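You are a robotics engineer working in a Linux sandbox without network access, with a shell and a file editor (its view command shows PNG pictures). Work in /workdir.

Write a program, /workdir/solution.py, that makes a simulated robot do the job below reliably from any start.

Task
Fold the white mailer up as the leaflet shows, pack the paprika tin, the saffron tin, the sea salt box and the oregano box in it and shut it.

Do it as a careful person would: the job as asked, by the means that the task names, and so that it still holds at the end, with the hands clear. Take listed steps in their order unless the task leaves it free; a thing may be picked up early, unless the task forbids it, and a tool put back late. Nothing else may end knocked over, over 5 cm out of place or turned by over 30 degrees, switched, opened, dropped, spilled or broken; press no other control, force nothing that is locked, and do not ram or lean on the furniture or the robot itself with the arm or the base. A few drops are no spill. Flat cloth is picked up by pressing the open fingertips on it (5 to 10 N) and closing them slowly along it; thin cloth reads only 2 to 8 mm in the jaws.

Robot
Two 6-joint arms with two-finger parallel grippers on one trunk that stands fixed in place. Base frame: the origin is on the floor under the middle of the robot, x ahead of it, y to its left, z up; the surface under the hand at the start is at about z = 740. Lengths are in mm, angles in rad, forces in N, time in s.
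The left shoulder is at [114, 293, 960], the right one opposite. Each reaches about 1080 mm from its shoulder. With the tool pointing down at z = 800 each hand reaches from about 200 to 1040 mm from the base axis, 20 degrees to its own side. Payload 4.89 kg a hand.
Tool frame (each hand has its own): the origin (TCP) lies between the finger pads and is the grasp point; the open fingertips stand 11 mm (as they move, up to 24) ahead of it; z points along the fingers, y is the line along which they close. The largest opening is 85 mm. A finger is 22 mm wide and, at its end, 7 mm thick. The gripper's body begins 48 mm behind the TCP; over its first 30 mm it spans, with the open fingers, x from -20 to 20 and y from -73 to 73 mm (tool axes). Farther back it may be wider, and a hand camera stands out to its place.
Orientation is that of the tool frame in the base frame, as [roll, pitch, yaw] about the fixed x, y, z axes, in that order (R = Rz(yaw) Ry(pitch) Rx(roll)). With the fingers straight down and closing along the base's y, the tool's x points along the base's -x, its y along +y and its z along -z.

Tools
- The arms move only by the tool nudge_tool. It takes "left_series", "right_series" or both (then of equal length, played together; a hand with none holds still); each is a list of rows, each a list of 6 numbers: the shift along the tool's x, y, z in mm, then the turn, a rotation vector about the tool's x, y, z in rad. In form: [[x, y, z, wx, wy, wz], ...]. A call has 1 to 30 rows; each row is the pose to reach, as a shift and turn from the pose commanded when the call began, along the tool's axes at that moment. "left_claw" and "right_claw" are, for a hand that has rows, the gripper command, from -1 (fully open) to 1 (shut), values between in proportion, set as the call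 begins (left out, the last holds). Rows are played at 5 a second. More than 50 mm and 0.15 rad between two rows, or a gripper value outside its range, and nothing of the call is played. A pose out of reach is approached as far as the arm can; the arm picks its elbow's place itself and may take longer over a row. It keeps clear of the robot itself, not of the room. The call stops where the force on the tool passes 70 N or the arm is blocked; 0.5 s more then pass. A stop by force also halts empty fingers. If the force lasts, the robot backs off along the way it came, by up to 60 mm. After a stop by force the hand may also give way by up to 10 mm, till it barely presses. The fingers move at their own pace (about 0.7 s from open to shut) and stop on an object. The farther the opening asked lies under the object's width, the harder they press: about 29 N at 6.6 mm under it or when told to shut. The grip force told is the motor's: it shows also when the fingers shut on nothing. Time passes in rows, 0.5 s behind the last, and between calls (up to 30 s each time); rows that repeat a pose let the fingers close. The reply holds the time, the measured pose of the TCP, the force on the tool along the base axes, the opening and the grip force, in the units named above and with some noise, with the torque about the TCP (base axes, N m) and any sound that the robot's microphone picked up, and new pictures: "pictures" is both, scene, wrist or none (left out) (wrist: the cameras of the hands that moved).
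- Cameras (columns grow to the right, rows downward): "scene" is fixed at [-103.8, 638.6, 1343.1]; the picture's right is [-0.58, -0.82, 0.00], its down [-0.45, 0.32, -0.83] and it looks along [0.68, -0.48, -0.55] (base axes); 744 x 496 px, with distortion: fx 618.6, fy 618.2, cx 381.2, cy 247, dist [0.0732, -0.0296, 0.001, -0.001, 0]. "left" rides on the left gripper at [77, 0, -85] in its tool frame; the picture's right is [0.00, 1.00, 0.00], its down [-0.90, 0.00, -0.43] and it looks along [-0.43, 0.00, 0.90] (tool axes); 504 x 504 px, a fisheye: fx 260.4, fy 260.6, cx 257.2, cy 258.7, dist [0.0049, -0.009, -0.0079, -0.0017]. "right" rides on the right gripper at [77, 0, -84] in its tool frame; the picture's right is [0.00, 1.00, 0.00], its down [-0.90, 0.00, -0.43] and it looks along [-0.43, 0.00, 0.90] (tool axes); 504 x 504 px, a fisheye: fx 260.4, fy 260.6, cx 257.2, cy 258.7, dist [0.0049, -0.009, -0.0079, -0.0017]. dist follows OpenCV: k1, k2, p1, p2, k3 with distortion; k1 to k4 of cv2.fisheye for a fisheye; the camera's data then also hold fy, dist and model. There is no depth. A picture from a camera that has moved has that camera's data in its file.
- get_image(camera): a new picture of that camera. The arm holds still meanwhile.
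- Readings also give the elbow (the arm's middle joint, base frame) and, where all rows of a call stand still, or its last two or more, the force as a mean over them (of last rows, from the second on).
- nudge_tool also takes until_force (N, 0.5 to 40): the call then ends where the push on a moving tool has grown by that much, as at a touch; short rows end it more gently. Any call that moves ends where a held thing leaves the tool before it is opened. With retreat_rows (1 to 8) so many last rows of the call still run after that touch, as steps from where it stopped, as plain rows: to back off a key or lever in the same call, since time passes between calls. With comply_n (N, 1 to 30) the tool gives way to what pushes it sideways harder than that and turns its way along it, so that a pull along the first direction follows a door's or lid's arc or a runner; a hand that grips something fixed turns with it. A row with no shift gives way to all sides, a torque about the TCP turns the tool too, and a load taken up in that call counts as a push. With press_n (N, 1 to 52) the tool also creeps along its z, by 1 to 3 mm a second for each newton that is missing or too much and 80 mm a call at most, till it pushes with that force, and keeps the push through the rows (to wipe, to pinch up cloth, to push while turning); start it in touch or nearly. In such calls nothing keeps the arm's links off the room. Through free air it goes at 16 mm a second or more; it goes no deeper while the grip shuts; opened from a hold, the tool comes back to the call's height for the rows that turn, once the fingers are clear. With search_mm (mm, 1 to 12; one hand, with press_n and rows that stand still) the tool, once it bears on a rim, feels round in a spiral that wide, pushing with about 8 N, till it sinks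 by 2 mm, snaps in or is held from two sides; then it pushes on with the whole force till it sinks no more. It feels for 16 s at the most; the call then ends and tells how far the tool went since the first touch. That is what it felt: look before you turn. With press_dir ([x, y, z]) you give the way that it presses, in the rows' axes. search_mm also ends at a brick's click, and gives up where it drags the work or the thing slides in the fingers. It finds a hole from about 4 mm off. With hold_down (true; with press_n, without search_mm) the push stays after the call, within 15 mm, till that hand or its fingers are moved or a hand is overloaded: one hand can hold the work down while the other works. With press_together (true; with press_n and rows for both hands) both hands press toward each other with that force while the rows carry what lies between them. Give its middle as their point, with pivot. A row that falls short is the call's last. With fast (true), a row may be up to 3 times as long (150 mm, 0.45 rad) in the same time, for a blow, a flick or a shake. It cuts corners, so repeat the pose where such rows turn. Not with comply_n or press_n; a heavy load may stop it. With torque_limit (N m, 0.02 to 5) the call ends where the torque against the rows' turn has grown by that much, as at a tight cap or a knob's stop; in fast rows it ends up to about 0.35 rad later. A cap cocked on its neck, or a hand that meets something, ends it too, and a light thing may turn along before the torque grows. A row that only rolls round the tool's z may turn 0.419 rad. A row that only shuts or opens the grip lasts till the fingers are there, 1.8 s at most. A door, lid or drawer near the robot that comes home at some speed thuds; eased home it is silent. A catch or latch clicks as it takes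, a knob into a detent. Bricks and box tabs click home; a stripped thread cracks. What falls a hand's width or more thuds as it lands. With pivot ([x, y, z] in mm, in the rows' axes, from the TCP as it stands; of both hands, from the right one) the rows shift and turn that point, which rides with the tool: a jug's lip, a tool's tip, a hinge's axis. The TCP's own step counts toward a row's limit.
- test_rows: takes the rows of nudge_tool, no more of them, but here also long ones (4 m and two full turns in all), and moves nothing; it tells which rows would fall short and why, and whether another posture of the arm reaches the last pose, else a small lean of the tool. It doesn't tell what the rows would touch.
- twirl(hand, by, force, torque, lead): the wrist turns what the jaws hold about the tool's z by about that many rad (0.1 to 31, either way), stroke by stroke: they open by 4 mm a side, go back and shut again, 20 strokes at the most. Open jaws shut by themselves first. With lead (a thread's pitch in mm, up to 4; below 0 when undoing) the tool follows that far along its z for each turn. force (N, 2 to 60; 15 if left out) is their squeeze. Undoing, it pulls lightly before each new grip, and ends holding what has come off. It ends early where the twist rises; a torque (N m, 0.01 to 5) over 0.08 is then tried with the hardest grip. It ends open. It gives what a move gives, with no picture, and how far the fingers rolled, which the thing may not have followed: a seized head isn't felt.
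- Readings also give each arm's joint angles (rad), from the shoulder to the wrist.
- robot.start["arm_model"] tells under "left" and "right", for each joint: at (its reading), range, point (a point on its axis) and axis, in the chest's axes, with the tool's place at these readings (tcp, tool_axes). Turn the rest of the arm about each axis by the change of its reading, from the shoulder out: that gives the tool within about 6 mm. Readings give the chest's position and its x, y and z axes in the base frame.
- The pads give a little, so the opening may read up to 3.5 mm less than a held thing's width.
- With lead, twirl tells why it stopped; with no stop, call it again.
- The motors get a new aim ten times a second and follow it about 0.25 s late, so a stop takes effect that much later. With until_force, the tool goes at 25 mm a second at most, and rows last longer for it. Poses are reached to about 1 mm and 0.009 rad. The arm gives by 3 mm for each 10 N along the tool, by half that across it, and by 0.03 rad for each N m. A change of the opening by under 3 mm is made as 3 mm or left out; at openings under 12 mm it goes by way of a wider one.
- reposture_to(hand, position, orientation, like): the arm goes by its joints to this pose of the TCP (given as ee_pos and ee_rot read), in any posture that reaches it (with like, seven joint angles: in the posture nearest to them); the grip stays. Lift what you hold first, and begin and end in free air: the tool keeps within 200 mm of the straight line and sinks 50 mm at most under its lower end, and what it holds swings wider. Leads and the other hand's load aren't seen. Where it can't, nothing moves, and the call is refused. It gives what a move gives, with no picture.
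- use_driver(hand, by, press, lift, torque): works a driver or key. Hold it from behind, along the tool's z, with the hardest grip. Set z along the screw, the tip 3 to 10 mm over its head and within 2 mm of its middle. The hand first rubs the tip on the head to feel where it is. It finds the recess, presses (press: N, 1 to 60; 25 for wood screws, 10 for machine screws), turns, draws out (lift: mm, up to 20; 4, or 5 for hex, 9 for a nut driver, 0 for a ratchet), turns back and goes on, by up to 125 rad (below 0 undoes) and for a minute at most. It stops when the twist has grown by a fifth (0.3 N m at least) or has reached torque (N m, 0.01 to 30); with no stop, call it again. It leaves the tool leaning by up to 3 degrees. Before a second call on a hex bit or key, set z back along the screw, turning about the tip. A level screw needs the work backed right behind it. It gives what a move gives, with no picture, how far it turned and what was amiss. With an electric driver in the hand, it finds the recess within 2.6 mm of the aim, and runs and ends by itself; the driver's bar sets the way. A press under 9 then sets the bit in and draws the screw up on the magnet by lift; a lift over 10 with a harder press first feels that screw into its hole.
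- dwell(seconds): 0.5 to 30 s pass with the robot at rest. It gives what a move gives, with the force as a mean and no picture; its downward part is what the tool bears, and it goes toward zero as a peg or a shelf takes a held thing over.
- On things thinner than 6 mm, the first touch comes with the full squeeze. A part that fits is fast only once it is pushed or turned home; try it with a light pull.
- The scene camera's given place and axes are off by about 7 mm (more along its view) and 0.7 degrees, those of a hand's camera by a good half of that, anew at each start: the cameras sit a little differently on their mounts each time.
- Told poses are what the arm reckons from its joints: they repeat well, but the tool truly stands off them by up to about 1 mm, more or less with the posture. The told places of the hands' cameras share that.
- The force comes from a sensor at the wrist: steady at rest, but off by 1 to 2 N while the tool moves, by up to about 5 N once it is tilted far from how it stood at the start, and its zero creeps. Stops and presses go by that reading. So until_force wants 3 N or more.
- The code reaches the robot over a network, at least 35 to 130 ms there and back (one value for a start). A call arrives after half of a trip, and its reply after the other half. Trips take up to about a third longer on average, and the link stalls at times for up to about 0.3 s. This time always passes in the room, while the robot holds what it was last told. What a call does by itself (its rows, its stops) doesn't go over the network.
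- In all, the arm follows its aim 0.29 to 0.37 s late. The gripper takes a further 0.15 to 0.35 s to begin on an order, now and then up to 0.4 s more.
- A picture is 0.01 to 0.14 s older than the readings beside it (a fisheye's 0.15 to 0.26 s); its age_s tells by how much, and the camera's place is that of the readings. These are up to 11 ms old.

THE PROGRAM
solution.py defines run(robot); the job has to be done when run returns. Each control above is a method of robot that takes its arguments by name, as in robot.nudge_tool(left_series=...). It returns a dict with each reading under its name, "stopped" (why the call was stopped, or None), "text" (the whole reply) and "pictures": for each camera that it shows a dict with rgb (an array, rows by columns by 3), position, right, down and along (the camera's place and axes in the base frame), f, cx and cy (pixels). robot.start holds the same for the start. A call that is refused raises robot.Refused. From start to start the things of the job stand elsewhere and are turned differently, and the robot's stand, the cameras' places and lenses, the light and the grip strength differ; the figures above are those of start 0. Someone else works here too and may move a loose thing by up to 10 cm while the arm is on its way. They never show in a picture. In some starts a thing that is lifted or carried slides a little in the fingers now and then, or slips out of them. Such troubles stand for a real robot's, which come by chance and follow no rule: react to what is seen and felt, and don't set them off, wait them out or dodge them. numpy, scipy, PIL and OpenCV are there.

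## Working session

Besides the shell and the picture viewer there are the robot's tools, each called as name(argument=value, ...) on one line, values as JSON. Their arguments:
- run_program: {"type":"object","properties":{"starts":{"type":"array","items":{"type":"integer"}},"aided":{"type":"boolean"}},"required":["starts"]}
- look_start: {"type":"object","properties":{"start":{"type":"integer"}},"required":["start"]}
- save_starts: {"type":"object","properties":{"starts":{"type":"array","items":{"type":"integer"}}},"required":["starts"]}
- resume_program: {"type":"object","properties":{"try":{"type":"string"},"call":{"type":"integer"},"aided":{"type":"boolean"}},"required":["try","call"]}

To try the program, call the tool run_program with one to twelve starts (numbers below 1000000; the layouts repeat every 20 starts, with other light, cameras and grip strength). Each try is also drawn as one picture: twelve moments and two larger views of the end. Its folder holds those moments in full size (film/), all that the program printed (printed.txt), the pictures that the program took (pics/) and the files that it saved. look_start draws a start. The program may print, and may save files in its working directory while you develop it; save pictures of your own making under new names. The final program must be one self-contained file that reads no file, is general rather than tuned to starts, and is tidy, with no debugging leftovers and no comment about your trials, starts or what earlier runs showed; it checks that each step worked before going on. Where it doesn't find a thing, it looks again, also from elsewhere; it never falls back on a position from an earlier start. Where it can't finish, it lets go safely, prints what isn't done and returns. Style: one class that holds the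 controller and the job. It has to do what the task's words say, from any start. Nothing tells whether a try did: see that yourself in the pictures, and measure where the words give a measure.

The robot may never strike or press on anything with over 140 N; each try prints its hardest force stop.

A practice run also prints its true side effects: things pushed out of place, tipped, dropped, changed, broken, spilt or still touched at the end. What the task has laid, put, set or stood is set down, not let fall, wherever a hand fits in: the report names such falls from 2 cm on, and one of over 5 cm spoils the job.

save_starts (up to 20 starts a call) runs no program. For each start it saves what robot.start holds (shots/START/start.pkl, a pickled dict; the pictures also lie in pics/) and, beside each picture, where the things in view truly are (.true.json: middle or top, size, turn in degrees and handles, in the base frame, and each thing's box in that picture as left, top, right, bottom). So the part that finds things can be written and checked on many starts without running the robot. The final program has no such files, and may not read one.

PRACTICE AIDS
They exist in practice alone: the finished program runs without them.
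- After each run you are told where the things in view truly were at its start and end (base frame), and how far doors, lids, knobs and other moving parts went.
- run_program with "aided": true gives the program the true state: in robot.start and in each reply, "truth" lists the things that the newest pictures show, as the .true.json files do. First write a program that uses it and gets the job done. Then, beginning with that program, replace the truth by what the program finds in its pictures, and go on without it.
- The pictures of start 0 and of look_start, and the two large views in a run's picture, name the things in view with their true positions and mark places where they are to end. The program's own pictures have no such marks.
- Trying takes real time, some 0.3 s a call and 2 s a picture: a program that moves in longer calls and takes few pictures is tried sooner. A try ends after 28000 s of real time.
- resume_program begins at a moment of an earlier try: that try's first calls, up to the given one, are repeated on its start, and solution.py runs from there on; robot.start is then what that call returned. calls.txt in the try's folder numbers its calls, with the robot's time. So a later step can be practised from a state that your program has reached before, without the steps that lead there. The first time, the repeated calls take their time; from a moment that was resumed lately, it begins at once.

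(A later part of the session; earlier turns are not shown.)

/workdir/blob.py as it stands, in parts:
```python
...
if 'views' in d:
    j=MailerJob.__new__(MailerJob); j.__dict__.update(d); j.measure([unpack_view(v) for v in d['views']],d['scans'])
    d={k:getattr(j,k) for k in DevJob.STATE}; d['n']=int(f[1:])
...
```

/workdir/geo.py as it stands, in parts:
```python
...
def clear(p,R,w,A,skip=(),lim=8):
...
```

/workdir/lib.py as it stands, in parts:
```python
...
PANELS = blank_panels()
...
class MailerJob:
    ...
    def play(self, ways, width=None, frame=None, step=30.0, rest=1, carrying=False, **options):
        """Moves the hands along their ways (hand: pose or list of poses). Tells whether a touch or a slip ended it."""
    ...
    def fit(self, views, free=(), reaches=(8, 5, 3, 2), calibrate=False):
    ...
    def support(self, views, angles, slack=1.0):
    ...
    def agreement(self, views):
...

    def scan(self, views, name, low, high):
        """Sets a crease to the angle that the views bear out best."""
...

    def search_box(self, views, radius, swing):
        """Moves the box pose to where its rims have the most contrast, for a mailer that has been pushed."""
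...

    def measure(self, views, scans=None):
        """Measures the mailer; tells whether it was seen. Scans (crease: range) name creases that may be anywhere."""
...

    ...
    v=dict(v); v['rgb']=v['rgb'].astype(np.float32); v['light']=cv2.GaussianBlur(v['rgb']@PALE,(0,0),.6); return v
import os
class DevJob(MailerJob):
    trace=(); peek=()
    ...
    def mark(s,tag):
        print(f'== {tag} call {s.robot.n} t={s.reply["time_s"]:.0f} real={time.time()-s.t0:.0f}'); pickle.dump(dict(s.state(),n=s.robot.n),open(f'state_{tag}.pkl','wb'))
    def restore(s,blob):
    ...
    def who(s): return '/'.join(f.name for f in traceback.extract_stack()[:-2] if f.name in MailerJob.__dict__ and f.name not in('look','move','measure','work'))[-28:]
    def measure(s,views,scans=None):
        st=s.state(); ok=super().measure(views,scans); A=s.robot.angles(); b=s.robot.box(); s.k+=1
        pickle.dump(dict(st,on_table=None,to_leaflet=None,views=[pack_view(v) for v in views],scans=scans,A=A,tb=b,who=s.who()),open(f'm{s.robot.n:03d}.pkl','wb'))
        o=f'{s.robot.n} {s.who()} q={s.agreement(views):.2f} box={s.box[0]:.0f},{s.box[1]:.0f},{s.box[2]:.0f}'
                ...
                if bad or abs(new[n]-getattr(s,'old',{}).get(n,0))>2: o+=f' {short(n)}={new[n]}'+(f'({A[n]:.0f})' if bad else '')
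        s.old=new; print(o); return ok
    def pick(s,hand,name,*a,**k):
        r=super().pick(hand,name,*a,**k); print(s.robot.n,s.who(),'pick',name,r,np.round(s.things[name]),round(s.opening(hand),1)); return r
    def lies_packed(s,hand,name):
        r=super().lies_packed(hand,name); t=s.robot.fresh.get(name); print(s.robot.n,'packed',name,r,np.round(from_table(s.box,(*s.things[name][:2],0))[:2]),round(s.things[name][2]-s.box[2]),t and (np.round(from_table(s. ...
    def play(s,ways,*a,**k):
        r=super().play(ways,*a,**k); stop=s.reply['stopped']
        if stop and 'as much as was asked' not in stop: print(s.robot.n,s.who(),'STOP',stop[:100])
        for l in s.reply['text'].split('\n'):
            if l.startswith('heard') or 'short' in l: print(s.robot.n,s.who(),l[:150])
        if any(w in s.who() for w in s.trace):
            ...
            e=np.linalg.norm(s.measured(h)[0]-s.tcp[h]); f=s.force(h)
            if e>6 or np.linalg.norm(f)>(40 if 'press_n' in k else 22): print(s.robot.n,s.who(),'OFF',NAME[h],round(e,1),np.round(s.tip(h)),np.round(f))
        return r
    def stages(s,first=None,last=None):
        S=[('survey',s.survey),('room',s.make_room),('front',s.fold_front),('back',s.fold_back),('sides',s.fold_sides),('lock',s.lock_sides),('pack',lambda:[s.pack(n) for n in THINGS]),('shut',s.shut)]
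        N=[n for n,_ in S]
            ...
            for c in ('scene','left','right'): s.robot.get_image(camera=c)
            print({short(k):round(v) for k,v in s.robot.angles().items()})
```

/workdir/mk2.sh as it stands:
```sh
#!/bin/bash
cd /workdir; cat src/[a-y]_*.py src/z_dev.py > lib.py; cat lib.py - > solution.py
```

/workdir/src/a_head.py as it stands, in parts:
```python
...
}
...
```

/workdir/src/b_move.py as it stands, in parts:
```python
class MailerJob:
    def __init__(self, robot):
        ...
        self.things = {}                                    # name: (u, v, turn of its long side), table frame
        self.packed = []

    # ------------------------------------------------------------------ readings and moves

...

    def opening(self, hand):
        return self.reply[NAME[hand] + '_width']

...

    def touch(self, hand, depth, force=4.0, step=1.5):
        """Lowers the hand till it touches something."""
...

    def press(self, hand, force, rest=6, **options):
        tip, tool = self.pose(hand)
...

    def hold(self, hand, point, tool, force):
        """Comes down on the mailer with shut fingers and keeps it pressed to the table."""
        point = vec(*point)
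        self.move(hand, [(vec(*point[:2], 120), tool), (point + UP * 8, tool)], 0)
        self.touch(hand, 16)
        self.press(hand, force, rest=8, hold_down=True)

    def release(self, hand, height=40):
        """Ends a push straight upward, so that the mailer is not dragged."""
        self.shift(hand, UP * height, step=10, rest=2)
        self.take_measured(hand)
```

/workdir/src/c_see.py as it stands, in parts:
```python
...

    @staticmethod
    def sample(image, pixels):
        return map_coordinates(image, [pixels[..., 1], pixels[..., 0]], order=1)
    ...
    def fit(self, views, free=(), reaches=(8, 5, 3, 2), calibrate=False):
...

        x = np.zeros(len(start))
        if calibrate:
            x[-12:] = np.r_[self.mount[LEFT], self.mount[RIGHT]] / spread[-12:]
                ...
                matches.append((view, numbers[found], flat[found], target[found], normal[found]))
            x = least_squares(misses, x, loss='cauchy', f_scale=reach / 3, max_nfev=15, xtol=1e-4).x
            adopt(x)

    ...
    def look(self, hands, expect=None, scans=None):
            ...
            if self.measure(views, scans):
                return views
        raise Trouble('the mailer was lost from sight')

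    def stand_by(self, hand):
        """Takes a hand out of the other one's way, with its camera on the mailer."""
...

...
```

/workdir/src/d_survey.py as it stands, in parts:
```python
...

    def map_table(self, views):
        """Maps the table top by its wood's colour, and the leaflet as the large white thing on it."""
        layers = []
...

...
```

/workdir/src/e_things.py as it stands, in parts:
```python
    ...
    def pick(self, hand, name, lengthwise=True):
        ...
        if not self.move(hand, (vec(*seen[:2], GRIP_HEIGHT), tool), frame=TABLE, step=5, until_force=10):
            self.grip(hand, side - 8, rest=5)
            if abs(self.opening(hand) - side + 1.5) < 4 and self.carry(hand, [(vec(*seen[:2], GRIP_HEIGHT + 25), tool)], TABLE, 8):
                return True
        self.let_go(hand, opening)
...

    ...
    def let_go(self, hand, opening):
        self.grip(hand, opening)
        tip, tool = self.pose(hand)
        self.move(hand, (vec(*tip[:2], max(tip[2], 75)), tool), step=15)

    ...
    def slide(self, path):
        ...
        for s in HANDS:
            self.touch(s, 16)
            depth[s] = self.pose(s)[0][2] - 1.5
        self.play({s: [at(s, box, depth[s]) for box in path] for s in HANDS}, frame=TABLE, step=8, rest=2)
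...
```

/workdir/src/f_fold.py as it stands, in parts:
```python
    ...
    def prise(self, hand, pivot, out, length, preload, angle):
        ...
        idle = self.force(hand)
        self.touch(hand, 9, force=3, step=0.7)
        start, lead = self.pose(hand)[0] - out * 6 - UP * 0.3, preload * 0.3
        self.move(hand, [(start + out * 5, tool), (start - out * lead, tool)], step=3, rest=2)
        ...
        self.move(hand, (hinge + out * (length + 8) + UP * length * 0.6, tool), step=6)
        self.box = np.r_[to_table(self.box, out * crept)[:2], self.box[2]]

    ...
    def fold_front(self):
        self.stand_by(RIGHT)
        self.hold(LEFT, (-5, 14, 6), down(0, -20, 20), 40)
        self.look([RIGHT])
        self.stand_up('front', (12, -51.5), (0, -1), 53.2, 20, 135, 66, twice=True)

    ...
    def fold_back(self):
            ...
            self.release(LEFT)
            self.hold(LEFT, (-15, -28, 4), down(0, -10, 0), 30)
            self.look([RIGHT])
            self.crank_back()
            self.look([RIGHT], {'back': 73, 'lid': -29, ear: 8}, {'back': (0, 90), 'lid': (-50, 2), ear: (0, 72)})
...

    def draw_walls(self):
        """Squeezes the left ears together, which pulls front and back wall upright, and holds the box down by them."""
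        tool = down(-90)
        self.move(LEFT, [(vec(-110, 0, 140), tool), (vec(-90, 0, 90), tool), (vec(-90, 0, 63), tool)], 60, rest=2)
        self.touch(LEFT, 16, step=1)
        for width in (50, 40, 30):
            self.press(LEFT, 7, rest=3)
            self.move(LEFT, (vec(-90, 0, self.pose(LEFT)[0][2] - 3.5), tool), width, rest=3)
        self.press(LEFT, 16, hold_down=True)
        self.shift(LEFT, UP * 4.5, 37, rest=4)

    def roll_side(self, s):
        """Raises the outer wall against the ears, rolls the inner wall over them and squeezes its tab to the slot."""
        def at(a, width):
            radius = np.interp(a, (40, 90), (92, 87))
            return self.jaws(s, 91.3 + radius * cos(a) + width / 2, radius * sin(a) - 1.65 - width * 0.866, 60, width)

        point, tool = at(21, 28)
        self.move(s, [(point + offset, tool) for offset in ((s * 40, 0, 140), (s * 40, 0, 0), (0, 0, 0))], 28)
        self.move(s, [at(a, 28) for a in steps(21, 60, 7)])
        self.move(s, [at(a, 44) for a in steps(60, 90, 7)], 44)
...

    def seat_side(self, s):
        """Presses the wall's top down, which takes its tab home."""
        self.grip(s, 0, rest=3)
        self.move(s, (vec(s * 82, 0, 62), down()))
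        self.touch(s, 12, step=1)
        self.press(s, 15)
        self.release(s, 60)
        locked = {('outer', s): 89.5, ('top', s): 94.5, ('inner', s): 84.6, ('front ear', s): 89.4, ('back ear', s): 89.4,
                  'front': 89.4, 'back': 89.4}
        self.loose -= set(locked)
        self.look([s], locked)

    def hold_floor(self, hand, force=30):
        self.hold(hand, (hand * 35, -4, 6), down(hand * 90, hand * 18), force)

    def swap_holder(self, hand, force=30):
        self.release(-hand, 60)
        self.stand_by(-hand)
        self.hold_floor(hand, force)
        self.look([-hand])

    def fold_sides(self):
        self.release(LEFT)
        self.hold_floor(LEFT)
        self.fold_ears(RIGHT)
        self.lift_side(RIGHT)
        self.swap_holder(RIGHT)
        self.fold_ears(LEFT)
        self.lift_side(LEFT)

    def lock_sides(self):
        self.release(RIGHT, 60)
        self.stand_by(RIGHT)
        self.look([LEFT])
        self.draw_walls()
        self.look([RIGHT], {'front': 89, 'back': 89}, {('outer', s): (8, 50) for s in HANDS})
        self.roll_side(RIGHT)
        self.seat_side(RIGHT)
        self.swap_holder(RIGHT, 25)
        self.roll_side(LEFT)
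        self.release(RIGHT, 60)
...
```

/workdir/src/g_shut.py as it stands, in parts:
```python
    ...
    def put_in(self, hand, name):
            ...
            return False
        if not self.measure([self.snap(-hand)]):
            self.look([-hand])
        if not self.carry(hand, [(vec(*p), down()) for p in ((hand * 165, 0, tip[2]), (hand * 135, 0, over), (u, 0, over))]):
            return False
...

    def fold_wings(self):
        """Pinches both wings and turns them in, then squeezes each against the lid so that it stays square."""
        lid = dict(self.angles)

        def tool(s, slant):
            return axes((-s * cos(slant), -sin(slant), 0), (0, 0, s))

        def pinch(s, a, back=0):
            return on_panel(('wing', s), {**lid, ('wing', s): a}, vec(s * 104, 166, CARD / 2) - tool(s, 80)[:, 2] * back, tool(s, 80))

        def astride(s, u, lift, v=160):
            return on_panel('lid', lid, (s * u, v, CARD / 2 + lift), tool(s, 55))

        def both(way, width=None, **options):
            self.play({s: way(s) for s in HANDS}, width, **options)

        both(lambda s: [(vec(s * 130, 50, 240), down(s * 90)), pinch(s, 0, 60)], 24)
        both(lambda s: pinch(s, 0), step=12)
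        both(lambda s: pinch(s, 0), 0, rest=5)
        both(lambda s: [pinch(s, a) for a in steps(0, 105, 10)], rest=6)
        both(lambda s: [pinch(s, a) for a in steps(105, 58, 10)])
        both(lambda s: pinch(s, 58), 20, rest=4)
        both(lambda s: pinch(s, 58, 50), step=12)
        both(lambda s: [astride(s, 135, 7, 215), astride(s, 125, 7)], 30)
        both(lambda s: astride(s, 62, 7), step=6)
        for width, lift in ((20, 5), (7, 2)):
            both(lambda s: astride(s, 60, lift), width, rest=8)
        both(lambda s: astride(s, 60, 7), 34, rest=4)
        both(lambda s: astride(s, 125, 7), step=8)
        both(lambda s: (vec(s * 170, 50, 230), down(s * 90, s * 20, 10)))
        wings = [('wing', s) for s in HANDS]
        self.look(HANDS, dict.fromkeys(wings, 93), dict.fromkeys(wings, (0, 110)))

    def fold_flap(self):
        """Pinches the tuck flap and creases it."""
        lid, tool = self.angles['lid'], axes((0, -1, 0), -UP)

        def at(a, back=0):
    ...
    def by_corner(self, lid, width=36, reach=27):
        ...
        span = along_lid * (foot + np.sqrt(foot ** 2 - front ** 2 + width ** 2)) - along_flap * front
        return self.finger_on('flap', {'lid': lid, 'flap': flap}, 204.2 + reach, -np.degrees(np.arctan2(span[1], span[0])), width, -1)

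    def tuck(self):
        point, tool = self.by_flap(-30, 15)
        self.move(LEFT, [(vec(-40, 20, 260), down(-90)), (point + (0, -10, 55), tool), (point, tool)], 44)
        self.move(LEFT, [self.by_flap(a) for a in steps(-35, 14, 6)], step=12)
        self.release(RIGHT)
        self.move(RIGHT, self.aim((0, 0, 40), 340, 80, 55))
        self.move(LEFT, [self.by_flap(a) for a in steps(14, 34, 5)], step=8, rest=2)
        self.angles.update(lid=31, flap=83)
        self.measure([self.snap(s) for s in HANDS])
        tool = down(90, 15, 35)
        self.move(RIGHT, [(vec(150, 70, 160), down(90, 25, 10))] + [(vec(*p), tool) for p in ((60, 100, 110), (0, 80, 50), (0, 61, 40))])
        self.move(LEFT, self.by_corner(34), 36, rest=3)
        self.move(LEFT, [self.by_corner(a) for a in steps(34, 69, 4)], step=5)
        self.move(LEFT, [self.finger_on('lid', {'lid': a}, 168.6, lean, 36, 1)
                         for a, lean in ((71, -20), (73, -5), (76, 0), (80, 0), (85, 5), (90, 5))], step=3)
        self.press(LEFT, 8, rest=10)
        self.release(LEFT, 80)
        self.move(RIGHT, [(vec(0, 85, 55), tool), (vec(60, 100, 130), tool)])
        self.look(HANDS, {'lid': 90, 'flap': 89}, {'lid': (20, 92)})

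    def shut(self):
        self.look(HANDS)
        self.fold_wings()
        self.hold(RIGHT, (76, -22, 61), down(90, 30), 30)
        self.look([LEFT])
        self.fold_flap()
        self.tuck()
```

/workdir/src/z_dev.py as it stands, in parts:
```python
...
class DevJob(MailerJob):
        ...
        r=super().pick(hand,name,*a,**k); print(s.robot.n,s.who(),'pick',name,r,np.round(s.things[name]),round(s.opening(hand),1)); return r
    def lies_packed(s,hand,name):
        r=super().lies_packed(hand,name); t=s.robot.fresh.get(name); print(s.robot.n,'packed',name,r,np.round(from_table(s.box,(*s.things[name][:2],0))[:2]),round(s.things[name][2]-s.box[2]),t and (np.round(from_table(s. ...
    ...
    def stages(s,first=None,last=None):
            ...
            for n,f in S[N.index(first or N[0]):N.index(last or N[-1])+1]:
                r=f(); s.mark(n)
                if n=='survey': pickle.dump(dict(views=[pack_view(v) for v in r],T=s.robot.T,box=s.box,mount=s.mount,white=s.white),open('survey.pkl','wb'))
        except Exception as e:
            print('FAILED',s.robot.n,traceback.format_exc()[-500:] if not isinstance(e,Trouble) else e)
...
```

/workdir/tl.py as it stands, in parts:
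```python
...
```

```bash
cd /workdir; cat > v/ed.py <<'EOF'
def sub(p,a,b,n=1):
    s=open(p).read(); assert a in s,(p,a); open(p,'w').write(s.replace(a,b) if n==0 else s.replace(a,b,n))
def between(p,a,b,new):
    s=open(p).read(); i=s.index(a); k=s.index(b,i) if b else len(s); open(p,'w').write(s[:i]+new+s[k:])
A='src/a_head.py'; B='src/b_move.py'; C='src/c_see.py'; D='src/d_survey.py'; E='src/e_things.py'; F='src/f_fold.py'; G='src/g_shut.py'; H='src/h_work.py'; Z='src/z_dev.py'
EOF
python3 - <<'EOF'
exec(open('v/ed.py').read())
between(B,"    def hold(self","    def release",'''    def hold(self, hand, point, tool, force):
        """Keeps the mailer pressed to the table with shut fingers, and has the other hand see that they are in place."""
        point = vec(*point)
        for _ in range(3):
            self.move(hand, [(vec(*point[:2], z), tool) for z in (120, 70)], 0)
            if not self.move(hand, (point + UP * 8, tool), step=5, until_force=8) and self.lower(hand, 16):
                self.press(hand, force, rest=8, hold_down=True)
                self.look([-hand])
                if np.linalg.norm(self.tip(hand)[:2] - point[:2]) < 12:
                    return
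            self.release(hand, 90)
            self.look(HANDS)
        raise Trouble('the mailer could not be held down')

''')
between(B,"    def touch(self","    def press",'''    def lower(self, hand, depth, force=4.0, step=1.5):
        """Lowers the hand till it touches something, and tells whether it did."""
        return self.shift(hand, -UP * depth, step=step, until_force=force)

''')
sub(C,"x = least_squares(misses, x, loss=","x = least_squares(misses, x, bounds=(-bounds, bounds), loss=")
sub(C,"        x = np.zeros(len(start))\n","        x, bounds = np.zeros(len(start)), np.full(len(start), np.inf)\n        bounds[3:3 + len(free)] = 1.2\n")
sub(C,"    def stand_by(self",'''    def glance(self, hand):
        """Measures the mailer anew if a hand that stands by sees that it has been moved."""
        box = self.box
        moved = not self.measure([self.snap(hand)]) or abs(self.box - box).max() > 5
        if moved:
            self.look([hand])
        else:
            self.box = box

    def stand_by(self''')
sub(D,"        return views\n\n    def map_table","\n    def map_table")
sub(Z,"                r=f(); s.mark(n)\n                if n=='survey': pickle.dump(dict(views=[pack_view(v) for v in r],T=s.robot.T,box=s.box,mount=s.mount,white=s.white),open('survey.pkl','wb'))\n","                f(); s.mark(n)\n")
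sub(Z,"    def lies_packed",'''    def map_table(s,views):
        pickle.dump(dict(views=[pack_view(v) for v in views],T=s.robot.T,box=s.box,mount=s.mount,white=s.white),open('survey.pkl','wb')); super().map_table(views)
    def lies_packed''')
sub(E,"""            self.touch(s, 16)
""","""            self.lower(s, 16)
""")
sub(F,"        self.touch(hand, 9, force=3, step=0.7)\n","        if not self.lower(hand, 9, force=3, step=0.7):\n            raise Trouble('no table was felt beside the mailer')\n")
sub(F,"        self.hold(LEFT, (-5, 14, 6), down(0, -20, 20), 40)\n        self.look([RIGHT])\n","        self.hold(LEFT, (-5, 14, 6), down(0, -20, 20), 40)\n")
sub(F,"down(0, -10, 0), 30)\n            self.look([RIGHT])\n","down(0, -10, 0), 30)\n")
between(F,"    def draw_walls","    def roll_side",'''    def draw_walls(self):
        """Squeezes the left ears together, which pulls front and back wall upright, and holds the box down by them."""
        tool = down(-90)
        for _ in range(3):
            self.move(LEFT, [(vec(-110, 0, 140), tool), (vec(-90, 0, 90), tool), (vec(-90, 0, 63), tool)], 60, rest=2)
            if self.lower(LEFT, 16, step=1):
                for width in (50, 40, 30):
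                    self.press(LEFT, 7, rest=3)
                    self.move(LEFT, (vec(-90, 0, self.pose(LEFT)[0][2] - 3.5), tool), width, rest=3)
                self.press(LEFT, 16, hold_down=True)
                self.shift(LEFT, UP * 4.5, 37, rest=4)
                self.look([RIGHT], {'front': 89, 'back': 89}, {'front': (66, 94), 'back': (66, 94), ('outer', LEFT): (8, 50)})
                if all(85.5 < self.angles[wall] < 94 for wall in ('front', 'back')):
                    return
            self.grip(LEFT, 60)
            self.release(LEFT, 60)
            self.look(HANDS, {'front': 75, 'back': 71}, {'front': (60, 90), 'back': (60, 90)})
        raise Trouble('front and back wall could not be drawn upright')

''')
between(F,"    def seat_side",None,'''    def seat_side(self, s):
        """Presses the wall's top down, which takes its tab home."""
        self.grip(s, 0, rest=3)
        self.move(s, (vec(s * 82, 0, 62), down()))
        if self.lower(s, 12, step=1):
            self.press(s, 15)
        self.release(s, 60)

    def hold_floor(self, hand, force=30):
        self.hold(hand, (hand * 35, -4, 6), down(hand * 90, hand * 18), force)

    def stand_aside(self, hand):
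        self.release(hand, 60)
        self.stand_by(hand)

    def fold_sides(self):
        self.release(LEFT)
        for s in (RIGHT, LEFT):
            self.hold_floor(-s)
            self.fold_ears(s)
            self.lift_side(s)
            self.stand_aside(-s)

    def lock_side(self, s):
        outer = ('outer', s)
        locked = {outer: 89.5, ('top', s): 94.5, ('inner', s): 84.6, ('front ear', s): 89.4, ('back ear', s): 89.4,
                  'front': 89.4, 'back': 89.4}
        for _ in range(3):
            if s == RIGHT:
                self.look([LEFT])
                self.draw_walls()
            else:
                self.hold_floor(RIGHT, 25)
            self.roll_side(s)
            self.seat_side(s)
            self.stand_aside(-s)
            self.look([s], locked, {outer: (10, 90)})
            if self.angles[outer] > 80:
                self.angles.update(locked)
                self.loose -= set(locked)
                return
            self.angles.update({('top', s): 55, ('inner', s): 50})
        raise Trouble(f'the {NAME[s]} side wall would not lock')

    def lock_sides(self):
        self.lock_side(RIGHT)
        self.lock_side(LEFT)
''')
sub(G,"""        if not self.measure([self.snap(-hand)]):
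            self.look([-hand])
""","""        self.glance(-hand)
""")
sub(G,'''        """Pinches both wings and turns them in, then squeezes each against the lid so that it stays square."""
        lid = dict(self.angles)
''','''        """Pinches both wings and turns them in, then squeezes each against the lid so that it stays square."""
        lid = dict(self.angles)
        now = {s: lid['wing', s] for s in HANDS}
''')
sub(G,"def fold_wings(self)","def crease_wings(self)")
sub(G,"pinch(s, 0, 60)], 24)","pinch(s, now[s], 60)], 24)")
sub(G,"both(lambda s: pinch(s, 0), step=12)\n        both(lambda s: pinch(s, 0), 0, rest=5)\n        both(lambda s: [pinch(s, a) for a in steps(0, 105, 10)], rest=6)",
 "both(lambda s: pinch(s, now[s]), step=12)\n        both(lambda s: pinch(s, now[s]), 0, rest=5)\n        both(lambda s: [pinch(s, a) for a in np.linspace(now[s], 105, 12)[1:]], rest=6)")
between(G,"        wings = [('wing', s) for s in HANDS]","    @staticmethod\n    def finger_on",'''
    def fold_wings(self):
        wings = [('wing', s) for s in HANDS]
        self.look(HANDS)
        for _ in range(3):
            self.crease_wings()
            self.look(HANDS, dict.fromkeys(wings, 93), dict.fromkeys(wings, (0, 110)))
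            if all(self.angles[wing] > 83 for wing in wings):
                self.loose -= set(wings)
                return
        raise Trouble('the wings of the lid would not stay in')

    def crease_flap(self):
        """Pinches the tuck flap and turns it past square."""
        lid, now, tool = self.angles['lid'], self.angles['flap'], axes((0, -1, 0), -UP)

        def at(a, back=0):
            return on_panel('flap', {**self.angles, 'lid': lid - (a - now) / 13.5, 'flap': a}, (-15, 224.2 + back, CARD / 2), tool)

        self.move(LEFT, [(vec(-60, 40, 270), down(-90)), at(now, 70)], 24)
        self.move(LEFT, at(now), step=12)
        self.grip(LEFT, 0, rest=5)
        self.move(LEFT, [at(a) for a in steps(now, 108, 10)], rest=4)
        self.move(LEFT, [at(a) for a in steps(108, 58, 10)])
        self.grip(LEFT, 22)
        self.move(LEFT, at(58, 55), step=12)

    def fold_flap(self):
        self.hold(RIGHT, (76, -22, 61), down(90, 30), 30)
        for _ in range(3):
            self.crease_flap()
            self.look([LEFT], {'flap': 55}, {'flap': (0, 80)})
            if self.angles['flap'] > 42:
                return
        raise Trouble('the tuck flap would not stay folded')

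''')
sub(G,"""        return self.finger_on('flap', {'lid': lid, 'flap': flap}, 204.2 + reach, -np.degrees(np.arctan2(span[1], span[0])), width, -1)
""","""        lean = -np.degrees(np.arctan2(span[1], span[0]))
        point, tool = self.finger_on('flap', {'lid': lid, 'flap': flap}, 204.2 + reach, lean, width, -1)
        return point + (0, 5, 0), tool
""")
between(G,"    def tuck(self)",None,'''    def tuck(self):
        """Draws the lid over and leads its flap in behind the front wall, with the other hand behind the box."""
        point, tool = self.by_flap(-30, 15)
        self.move(LEFT, [(vec(-40, 20, 260), down(-90)), (point + (0, -10, 55), tool), (point, tool)], 44)
        self.move(LEFT, [self.by_flap(a) for a in steps(-35, 14, 6)], step=12)
        self.release(RIGHT)
        self.move(RIGHT, self.aim((0, 0, 40), 340, 80, 55))
        self.move(LEFT, [self.by_flap(a) for a in steps(14, 34, 5)], step=8, rest=2)
        self.angles.update(lid=31, flap=84)
        if not self.measure([self.snap(s) for s in HANDS], {'lid': (-30, 40)}) or self.angles['lid'] < 22:
            raise Trouble('the lid did not come over')
        tool = down(90, 15, 35)
        self.move(RIGHT, [(vec(150, 70, 160), down(90, 25, 10))] + [(vec(*p), tool) for p in ((60, 100, 110), (0, 80, 50), (0, 66, 40))])
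        self.move(RIGHT, (vec(0, 53, 40), tool), step=2, rest=2)
        self.nudge_box(0, -3)                                   # it now lies against that finger
        self.move(LEFT, self.by_corner(34), 36, rest=3)
        self.move(LEFT, [self.by_corner(a) for a in steps(34, 69, 4)], step=5)
        self.move(LEFT, [self.finger_on('lid', {'lid': a}, 168.6, lean, 36, 1)
                         for a, lean in ((71, -20), (73, -5), (76, 0), (80, 0), (85, 5), (90, 5))], step=3)
        self.press(LEFT, 8, rest=10)
        home = self.tip(LEFT)[2] < 57.5
        self.release(LEFT, 80)
        self.move(RIGHT, [(vec(0, 85, 55), tool), (vec(60, 100, 130), tool)])
        return home

    def shut(self):
        self.fold_wings()
        self.fold_flap()
        home = self.tuck()
        self.loose.discard('flap')
        self.look(HANDS, {'lid': 91, 'flap': 88 if home else 45}, {'lid': (-30, 90)})
        if not home or self.angles['lid'] < 83:
            raise Trouble('the flap did not go in')
''')
sub(B,"    def opening(self",'''    def nudge_box(self, u, v):
        """Notes that the mailer has been pushed along its own axes."""
        self.box = np.r_[to_table(self.box, (u, v, 0))[:2], self.box[2]]

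    def opening(self''')
sub(F,"self.box = np.r_[to_table(self.box, out * crept)[:2], self.box[2]]","self.nudge_box(*out[:2] * crept)")
sub(A,"        self.packed = []\n","        self.packed = []\n        self.laden = None                                   # the hand that holds a thing\n")
sub(E,"            self.grip(hand, side - 8, rest=5)\n","            self.grip(hand, side - 8, rest=5)\n            self.laden = hand\n")
sub(E,"        self.grip(hand, opening)\n","        self.grip(hand, opening)\n        self.laden = None\n")
open(H,'w').write('''
    # ------------------------------------------------------------------ the job

    def pack_all(self):
        for name in THINGS:
            self.pack(name)

    def retire(self):
        """Sets down what is held, lets go of the mailer and lifts both hands clear."""
        for hand in HANDS:
            try:
                self.take_measured(hand)
                if hand == self.laden:
                    self.set_down(hand, self.opening(hand), self.pose(hand)[0][2])
                self.grip(hand, min(85, self.opening(hand) + 12))
                self.release(hand, max(10, 220 - self.pose(hand)[0][2]))
            except Trouble as trouble:
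                print(f'The {NAME[hand]} hand could not be lifted clear: {trouble}.')

    def work(self):
        jobs = [('finding the blank', self.survey), ('making room', self.make_room),
                ('the front wall', self.fold_front), ('the back wall', self.fold_back),
                ('the ears and side strips', self.fold_sides), ('locking the side walls', self.lock_sides),
                ('packing', self.pack_all), ('shutting the lid', self.shut)]
        for number, (_, job) in enumerate(jobs):
            try:
                job()
            except Trouble as trouble:
                print(f'Stopped: {trouble}. Not done: {", ".join(name for name, _ in jobs[number:])}.')
                self.retire()
                return
        print('The mailer is folded, packed and shut.')
''')
EOF
grep -n "touch(" src/*.py; echo | ./mk2.sh; python3 -c "import lib"; python3 blob.py 047 m182 041 > v/blob
(cat v/blob; cat <<'EOF'
def run(robot):
    j=DevJob(robot).restore(BLOB)
    j.loose={'lid','front','back'}|{(k,s) for s in HANDS for k in ('front ear','back ear','outer')}
    for s in HANDS: j.angles.update({('outer', s): 44, ('top', s): 1, ('inner', s): 15})
    orig=j.opening; n=[0]; roll=j.roll_side
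    def bad_roll(s):
        n[0]+=1
        if n[0] in (1,3):
            j.opening=lambda h: 5 if j.who().endswith('roll_side') or j.width[h]==34 else orig(h)
            g=j.grip; j.grip=lambda h,w,rest=4: g(h,max(w,34),rest)
            roll(s); j.opening=orig; j.grip=g
        else: roll(s)
    j.roll_side=bad_roll
    j.stages('lock','lock')
EOF
) | ./mk2.sh
```

```text
Traceback (most recent call last):
  File "<stdin>", line 209, in <module>
  File "<string>", line 2, in sub
AssertionError: ('src/a_head.py', '        self.packed = []\n')
call 182
```

resume_program(try="047_start0", call=182, aided=true)

```text
start 0: the program ran to its end; ended at 693 s after 138 calls; force stops 0; side effects: none; picture: runs/055_start0/film.png
truly, at the start (base frame, mm): white mailer middle [468.0, 108.0, 741.0], turned -96.0 degrees; paprika tin middle [585.0, 433.0, 749.0], turned -142.0 degrees; white mailer inside top [472.0, 107.0, 743.0], turned -96.0 degrees; saffron tin middle [560.0, -94.0, 748.0], turned -84.0 degrees; sea salt box middle [543.0, -170.0, 749.0], turned 179.0 degrees; oregano box middle [397.0, 443.0, 749.0], turned 154.0 degrees; white mailer left inner wall middle [488.0, 281.0, 741.0], turned to -0.0 degrees (shut 90.0, open 0.0); white mailer left wall top middle [484.0, 252.0, 741.0], turned to -0.0 degrees (shut 90.0, open 0.0); white mailer right back ear middle [532.0, -7.0, 741.0], turned to 0.0 degrees (shut 90.0, open 0.0); white mailer right lid wing middle [612.0, -5.0, 741.0], turned to 0.0 degrees (shut 90.0, open 0.0); white mailer left outer wall middle [481.0, 222.0, 741.0], turned to -0.0 degrees (shut 90.0, open 0.0); white mailer left front ear middle [404.0, 223.0, 741.0], turned to -0.0 degrees (shut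 90.0, open 0.0); white mailer right outer wall middle [455.0, -6.0, 741.0], turned to -0.0 degrees (shut 90.0, open 0.0); white mailer right wall top middle [452.0, -36.0, 741.0], turned to -0.0 degrees (shut 90.0, open 0.0); white mailer right inner wall middle [449.0, -65.0, 741.0], turned to -0.0 degrees (shut 90.0, open 0.0); white mailer back wall middle [546.0, 99.0, 741.0], turned to -0.0 degrees (shut 90.0, open 0.0)
truly, at the end (base frame, mm): white mailer middle [467.0, 8.0, 741.0], turned -90.0 degrees; paprika tin middle [585.0, 433.0, 749.0], turned -142.0 degrees; white mailer inside top [471.0, 8.0, 743.0], turned -90.0 degrees; saffron tin middle [699.0, -189.0, 748.0], turned 0.0 degrees; sea salt box middle [592.0, -208.0, 749.0], turned 179.0 degrees; oregano box middle [397.0, 443.0, 749.0], turned 154.0 degrees; white mailer left lid wing middle [545.0, 104.0, 839.0], turned to 0.0 degrees (shut 90.0, open 0.0); white mailer left wall top middle [467.0, 93.0, 794.0], turned to 94.8 degrees (shut 90.0, open 0.0); white mailer tuck flap middle [580.0, 8.0, 901.0], turned to -0.0 degrees (shut 90.0, open 0.0); white mailer lid middle [544.0, 8.0, 838.0], turned to -28.9 degrees (shut 90.0, open 0.0); white mailer left inner wall middle [467.0, 89.0, 768.0], turned to 84.4 degrees (shut 90.0, open 0.0); white mailer left outer wall middle [467.0, 96.0, 768.0], turned to 89.5 degrees (shut 90.0, open 0.0); white mailer front wall middle [416.0, 8.0, 768.0], turned to 89.3 degrees (shut 90.0, open 0.0); white mailer back wall middle [519.0, 8.0, 768.0], turned to 89.2 degrees (shut 90.0, open 0.0); white mailer right wall top middle [468.0, -78.0, 794.0], turned to 94.7 degrees (shut 90.0, open 0.0); white mailer right lid wing middle [545.0, -88.0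, 839.0], turned to 0.1 degrees (shut 90.0, open 0.0)
truly, parts that move: white mailer left inner wall turns from 90 (shut) to 0 (open) degrees: -0 at the start, -0 to 108.6 on the way, 84.4 at the end; white mailer left wall top turns from 90 (shut) to 0 (open) degrees: -0 at the start, -0 to 98.7 on the way, 94.8 at the end; white mailer right back ear turns from 90 (shut) to 0 (open) degrees: 0 at the start, -11.4 to 144.3 on the way, 89.4 at the end; white mailer right lid wing turns from 90 (shut) to 0 (open) degrees: 0 at the start, 0 to 0.2 on the way, 0.1 at the end; white mailer left outer wall turns from 90 (shut) to 0 (open) degrees: -0 at the start, -0.1 to 90.5 on the way, 89.5 at the end; white mailer left front ear turns from 90 (shut) to 0 (open) degrees: -0 at the start, -0 to 148.2 on the way, 89.4 at the end; white mailer right outer wall turns from 90 (shut) to 0 (open) degrees: -0 at the start, -0.1 to 90.5 on the way, 89.5 at the end; white mailer right wall top turns from 90 (shut) to 0 (open) degrees: -0 at the start, -0 to 98.7 on the way, 94.7 at the end
185 lock_sides/lock_side q=0.84 box=-9,467,-0 F=75 B=69 lid=-29 Lo=45 LBe=79 LFe=82 Ro=47 RBe=73 RFe=79
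198 k_sides/lock_side/draw_walls q=0.74 box=-9,467,-0 F=90 B=88 Lo=26 LBe=76 Ro=39 RBe=81 RFe=85
219 lock_sides/lock_side q=0.47 box=-9,464,-2 ERR[-0.7 -1.9 -1.2] F=89(79) B=77(74) lid=-32 Lo=29 LBe=73 Ro=75(50) Rt=94(57) Ri=85(29) RBe=77 RFe=89(79)
222 lock_sides/lock_side q=0.71 box=-9,466,-1 F=86 B=73 lid=-28 LBe=77 Ro=77(50) Ri=50(29) RBe=68(78) RFe=89(79)
235 k_sides/lock_side/draw_walls q=0.61 box=-8,467,-0 ERR[0.3 1.3 0. ] F=90 B=90 Lo=14 LFe=71(81) Ri=50(29)
245 ck_sides/lock_side/roll_side STOP stopped in row 4 (right hand): the held thing left the tool; the commanded pose is now the measured 
253 k_side/seat_side/lower/shift heard: click
260 lock_sides/lock_side q=0.70 box=-8,467,-0 ERR[-0.8  1.3 -0.1] LBe=71 Ro=89 RBe=89
267 es/lock_side/hold_floor/hold q=0.75 box=-8,467,-0 LFe=80
283 side/seat_side/release/shift OFF left 6.8 [-82.   1. 109.] [-1.  0.  0.]
284 de/stand_aside/release/shift OFF right 9.8 [34. -4. 56.] [ 0. -1. -1.]
288 lock_sides/lock_side q=0.53 box=-8,469,-0 ERR[-0.3  2.  -0.1] Lo=44(50) Lt=94(57) Li=85(31) LBe=89(85) LFe=89(85)
295 es/lock_side/hold_floor/hold q=0.72 box=-8,468,-0 Lo=50 LFe=89(85)
304 ck_sides/lock_side/roll_side STOP stopped in row 4 (left hand): the held thing left the tool; the commanded pose is now the measured o
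313 k_side/seat_side/lower/shift heard: click
315 side/seat_side/release/shift OFF left 6.5 [-82.  -0. 109.] [-0.  0.  0.]
316 de/stand_aside/release/shift OFF right 10.1 [35. -4. 56.] [ 1. -0. -1.]
320 lock_sides/lock_side q=0.59 box=-8,469,0 ERR[ 0.1  1.6 -0. ] Lo=89
== lock call 320 t=693 real=412
```

```bash
cd /workdir; python3 - <<'EOF'
exec(open('v/ed.py').read())
sub(B,"        self.packed = []\n","        self.packed = []\n        self.laden = None                                   # the hand that holds a thing\n")
sub(E,"            self.grip(hand, side - 8, rest=5)\n","            self.grip(hand, side - 8, rest=5)\n            self.laden = hand\n")
sub(E,"        self.grip(hand, opening)\n","        self.grip(hand, opening)\n        self.laden = None\n")
open(H,'w').write('''
    # ------------------------------------------------------------------ the job

    def pack_all(self):
        for name in THINGS:
            self.pack(name)

    def retire(self):
        """Sets down what is held, lets go of the mailer and lifts both hands clear."""
        for hand in HANDS:
            try:
                self.take_measured(hand)
                if hand == self.laden:
                    self.set_down(hand, self.opening(hand), self.pose(hand)[0][2])
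                self.grip(hand, min(85, self.opening(hand) + 12))
                self.release(hand, max(10, 220 - self.pose(hand)[0][2]))
            except Trouble as trouble:
                print(f'The {NAME[hand]} hand could not be lifted clear: {trouble}.')

    def work(self):
        jobs = [('finding the blank', self.survey), ('making room', self.make_room),
                ('the front wall', self.fold_front), ('the back wall', self.fold_back),
                ('the ears and side strips', self.fold_sides), ('locking the side walls', self.lock_sides),
                ('packing', self.pack_all), ('shutting the lid', self.shut)]
        for number, (_, job) in enumerate(jobs):
            try:
                job()
            except Trouble as trouble:
                print(f'Stopped: {trouble}. Not done: {", ".join(name for name, _ in jobs[number:])}.')
                self.retire()
                return
        print('The mailer is folded, packed and shut.')
''')
between(C,"    def scan(self","    def search_box",'''    def choose(self, views, cases):
        """Adopts the case (crease: angle) that the views bear out best."""
        def merit(case):
            hits, totals = self.support(views, {**self.angles, **case}, 2.0)
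            return hits.sum() - 0.5 * totals.sum()
        self.angles.update(max(cases, key=merit))

''')
between(C,"    def measure(self","    def glance",'''    def measure(self, views, scans=None, cases=()):
        """Measures the mailer and tells whether it was seen.

        Cases are shapes that it may have instead of the expected one; scans (crease: range) name creases that may be anywhere.
        """
        box, angles, results = self.box, self.angles, []
        for radius, swing in ((0, 0), (30, 12), (110, 32)):
            self.box, self.angles = box.copy(), dict(angles)
            if radius:
                self.search_box(views, radius, swing)
            if cases:
                self.choose(views, [{}, *cases])
            if scans:
                self.fit(views, reaches=(6, 3))
                for name, (low, high) in scans.items():
                    self.choose(views, [{}] + [{name: a} for a in range(low, high + 1, 4)])
            self.fit(views, [name for name in PANELS if name in self.loose])
            results.append((self.agreement(views), self.box, self.angles))
            if results[-1][0] > 0.55:
                break
        quality, self.box, self.angles = max(results, key=lambda result: result[0])
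        if quality < 0.42:
            self.box, self.angles = box, angles
        return quality >= 0.42

    def look(self, hands, expect=None, scans=None, cases=()):
        """Takes the hands to where they see the whole mailer, and measures it; from elsewhere too, if that fails."""
        self.angles.update(expect or {})
        self.loose.update(scans or {})
        for distance, bearing, slant in ((300, 65, 40), (380, 45, 35), (380, 90, 45)):
            self.play({s: self.aim((0, 0, 20), distance, s * bearing, slant) for s in hands}, 0, rest=3)
            if self.measure([self.snap(s) for s in HANDS], scans, cases):
                return
        raise Trouble('the mailer was lost from sight')

''')
between(F,"    def lock_side(self","    def lock_sides",'''    def lock_side(self, s):
        outer, ears = ('outer', s), [('front ear', s), ('back ear', s)]
        locked = {outer: 89.5, ('top', s): 94.5, ('inner', s): 84.6, **dict.fromkeys(ears + ['front', 'back'], 89.4)}
        before = {name: self.angles[name] for name in locked}
        sprung = [{**before, outer: a, ('top', s): top, ('inner', s): inner}
                  for top, inner in ((57, 30), (57, 50), (1, 15)) for a in range(10, 70, 5)]
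        for _ in range(3):
            if s == RIGHT:
                self.look([LEFT])
                self.draw_walls()
            else:
                self.hold_floor(RIGHT, 25)
            self.roll_side(s)
            self.seat_side(s)
            self.stand_aside(-s)
            self.look([s], locked, cases=sprung)
            if self.angles[outer] > 82:
                self.angles.update(locked)
                self.loose -= set(locked)
                return
        raise Trouble(f'the {NAME[s]} side wall would not lock')

''')
sub(G,"""        self.loose.discard('flap')
        self.look(HANDS, {'lid': 91, 'flap': 88 if home else 45}, {'lid': (-30, 90)})
        if not home or self.angles['lid'] < 83:""","""        self.loose.clear()
        self.look(HANDS, {'lid': 91, 'flap': 88}, cases=[{'lid': a, 'flap': b} for a in range(-30, 80, 4) for b in (45, 60, 100)])
        if not home or self.angles['lid'] < 83:""")
sub(Z,"def measure(s,views,scans=None):\n        st=s.state(); ok=super().measure(views,scans)","def measure(s,views,scans=None,cases=()):\n        st=s.state(); ok=super().measure(views,scans,cases)")
sub(Z,"scans=scans,A=A","scans=scans,cases=cases,A=A")
sub('blob.py',"d['scans'])","d['scans'],d.get('cases',()))")
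sub(Z,"if e>6 or","if (e>7 and 'release' not in s.who()) or")
EOF
echo | ./mk2.sh; cat > t8.py <<'EOF'
from tl import *
def merit(j,V,c):
    h,t=j.support(V,{**j.angles,**c},2.); return h.sum()-.5*t.sum()
for m,s,pre in ((219,1,185),(260,1,222),(288,-1,267),(320,-1,295)):
    j,V,d=load(f'runs/055_start0/m{m}.pkl'); b=pickle.load(open(f'runs/055_start0/m{pre}.pkl','rb'))['angles']
    if s==1: b.update(front=75,back=70)
    locked={k:j.angles[k] for k in [('outer',s),('top',s),('inner',s),('front ear',s),('back ear',s),'front','back']}
    sp=[{**{k:b[k] for k in locked},('outer',s):a,('top',s):t,('inner',s):i} for t,i in ((57,30),(57,50),(1,15)) for a in range(10,70,5)]
    c=max(sp,key=lambda c:merit(j,V,c)); print(m,merit(j,V,{}),merit(j,V,c),[c[k,s] for k in('outer','top','inner')])
for p in ('049_start0/m390','051_start0/m318','052_start0/m326','053_start0/m326','054_start0/m325','050_start0/m403'):
    j,V,d=load(f'runs/{p}.pkl'); j.box=d['tb']+(0,1.2,0); j.angles.update(lid=91,flap=88)
    cs=[{'lid':a,'flap':b} for a in range(-30,80,4) for b in (45,60,100)]; c=max(cs,key=lambda c:merit(j,V,c)); print(p,merit(j,V,{}),merit(j,V,c),c,round(j.agreement(V),2))
EOF
python3 t8.py; python3 t6.py v/o.png 054 325
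```

```text
219 -104.5 39.5 [50, 57, 30]
260 96.0 -96.0 [65, 57, 50]
288 14.5 67.0 [50, 57, 30]
320 60.0 30.5 [65, 57, 50]
049_start0/m390 18.5 95.0 {'lid': 54, 'flap': 45} 0.45
051_start0/m318 18.0 97.0 {'lid': 54, 'flap': 45} 0.4
052_start0/m326 22.5 103.0 {'lid': 54, 'flap': 45} 0.47
053_start0/m326 68.5 38.0 {'lid': 62, 'flap': 100} 0.64
054_start0/m325 57.5 29.0 {'lid': 78, 'flap': 100} 0.6
050_start0/m403 50.0 32.0 {'lid': -26, 'flap': 45} 0.66
325 0.51 [np.float64(0.52), np.float64(0.49)]
```

View /workdir/v/o.png

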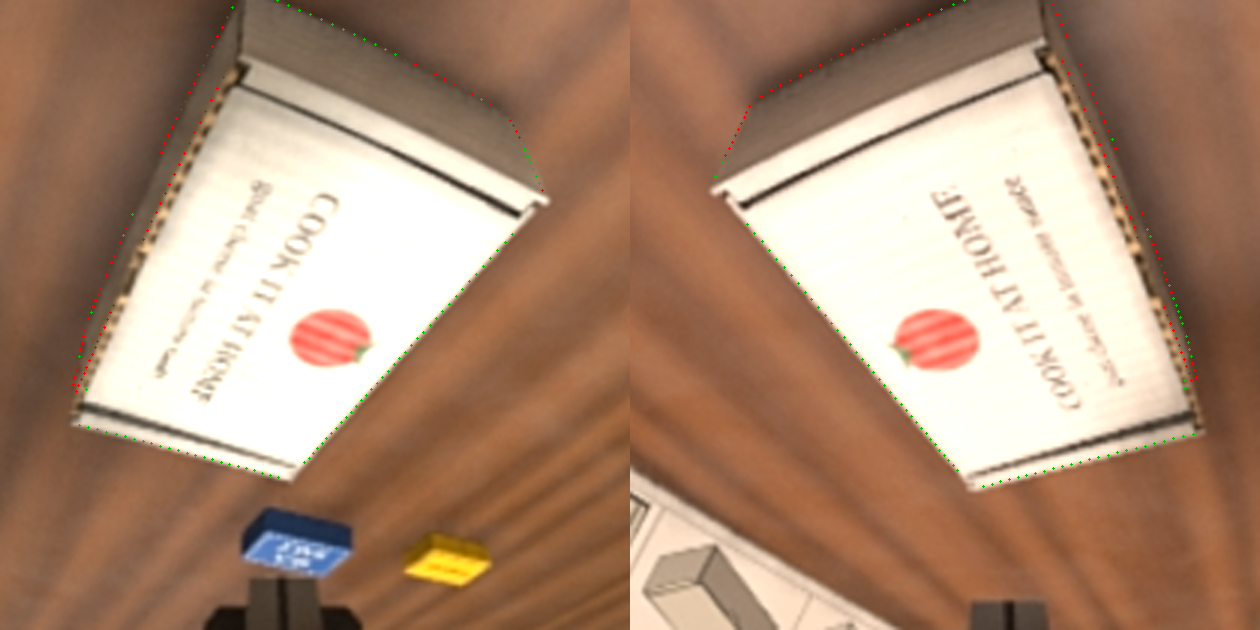

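```bash
cd /workdir; python3 - <<'EOF'
exec(open('v/ed.py').read())
sub(Z,"import os\n","""import os,builtins
def log(*a):
    with open('log.txt','a') as f: builtins.print(*a,file=f)
def print(*a):
    log(*a); builtins.print(*a)
""")
sub(Z,"s.old=new; print(o); return ok","""s.old=new
        loud=not ok or s.agreement(views)<.55 or b is not None and max(abs(s.box-b)*[1,1,2])>2.6 or any(abs(A[n]-s.angles[n])>(5 if n in (scans or {}) or n=='lid' else 14) for n in A)
        (print if loud else log)(o); return ok""")
sub(Z,"r=super().pick(hand,name,*a,**k); print(","r=super().pick(hand,name,*a,**k); (log if r else print)(")
sub(Z,"t=s.robot.fresh.get(name); print(","t=s.robot.fresh.get(name); (log if r else print)(")
sub(Z,"if stop and 'as much as was asked' not in stop: print(","if stop and 'as much as was asked' not in stop: (log if 'roll_side' in s.who() and 'held thing' in stop else print)(")
sub(Z,"if l.startswith('heard') or 'short' in l: print(","if l.startswith('heard') or 'short' in l: (log if 'click' in l else print)(")
sub(Z,"(40 if 'press_n' in k else 22): print(","(48 if 'press_n' in k else 26): print(")
sub(Z,"""        print(f'== {tag} call {s.robot.n} t={s.reply["time_s"]:.0f} real={time.time()-s.t0:.0f}');""","""        log(f'== {tag} call {s.robot.n} t={s.reply["time_s"]:.0f} real={time.time()-s.t0:.0f}'); builtins.print(f'={tag}:{s.robot.n}',end=' ');""")
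sub(Z,"('pack',lambda:[s.pack(n) for n in THINGS])","('pack',s.pack_all)")
sub(Z,"            print({short(k):round(v) for k,v in s.robot.angles().items()})","            print({short(k):round(v) for k,v in s.robot.angles().items()}); s.retire()")
EOF
./mk2.sh <<'EOF'
def run(robot):
    DevJob(robot).stages()
EOF
```

```text
(no output)
```

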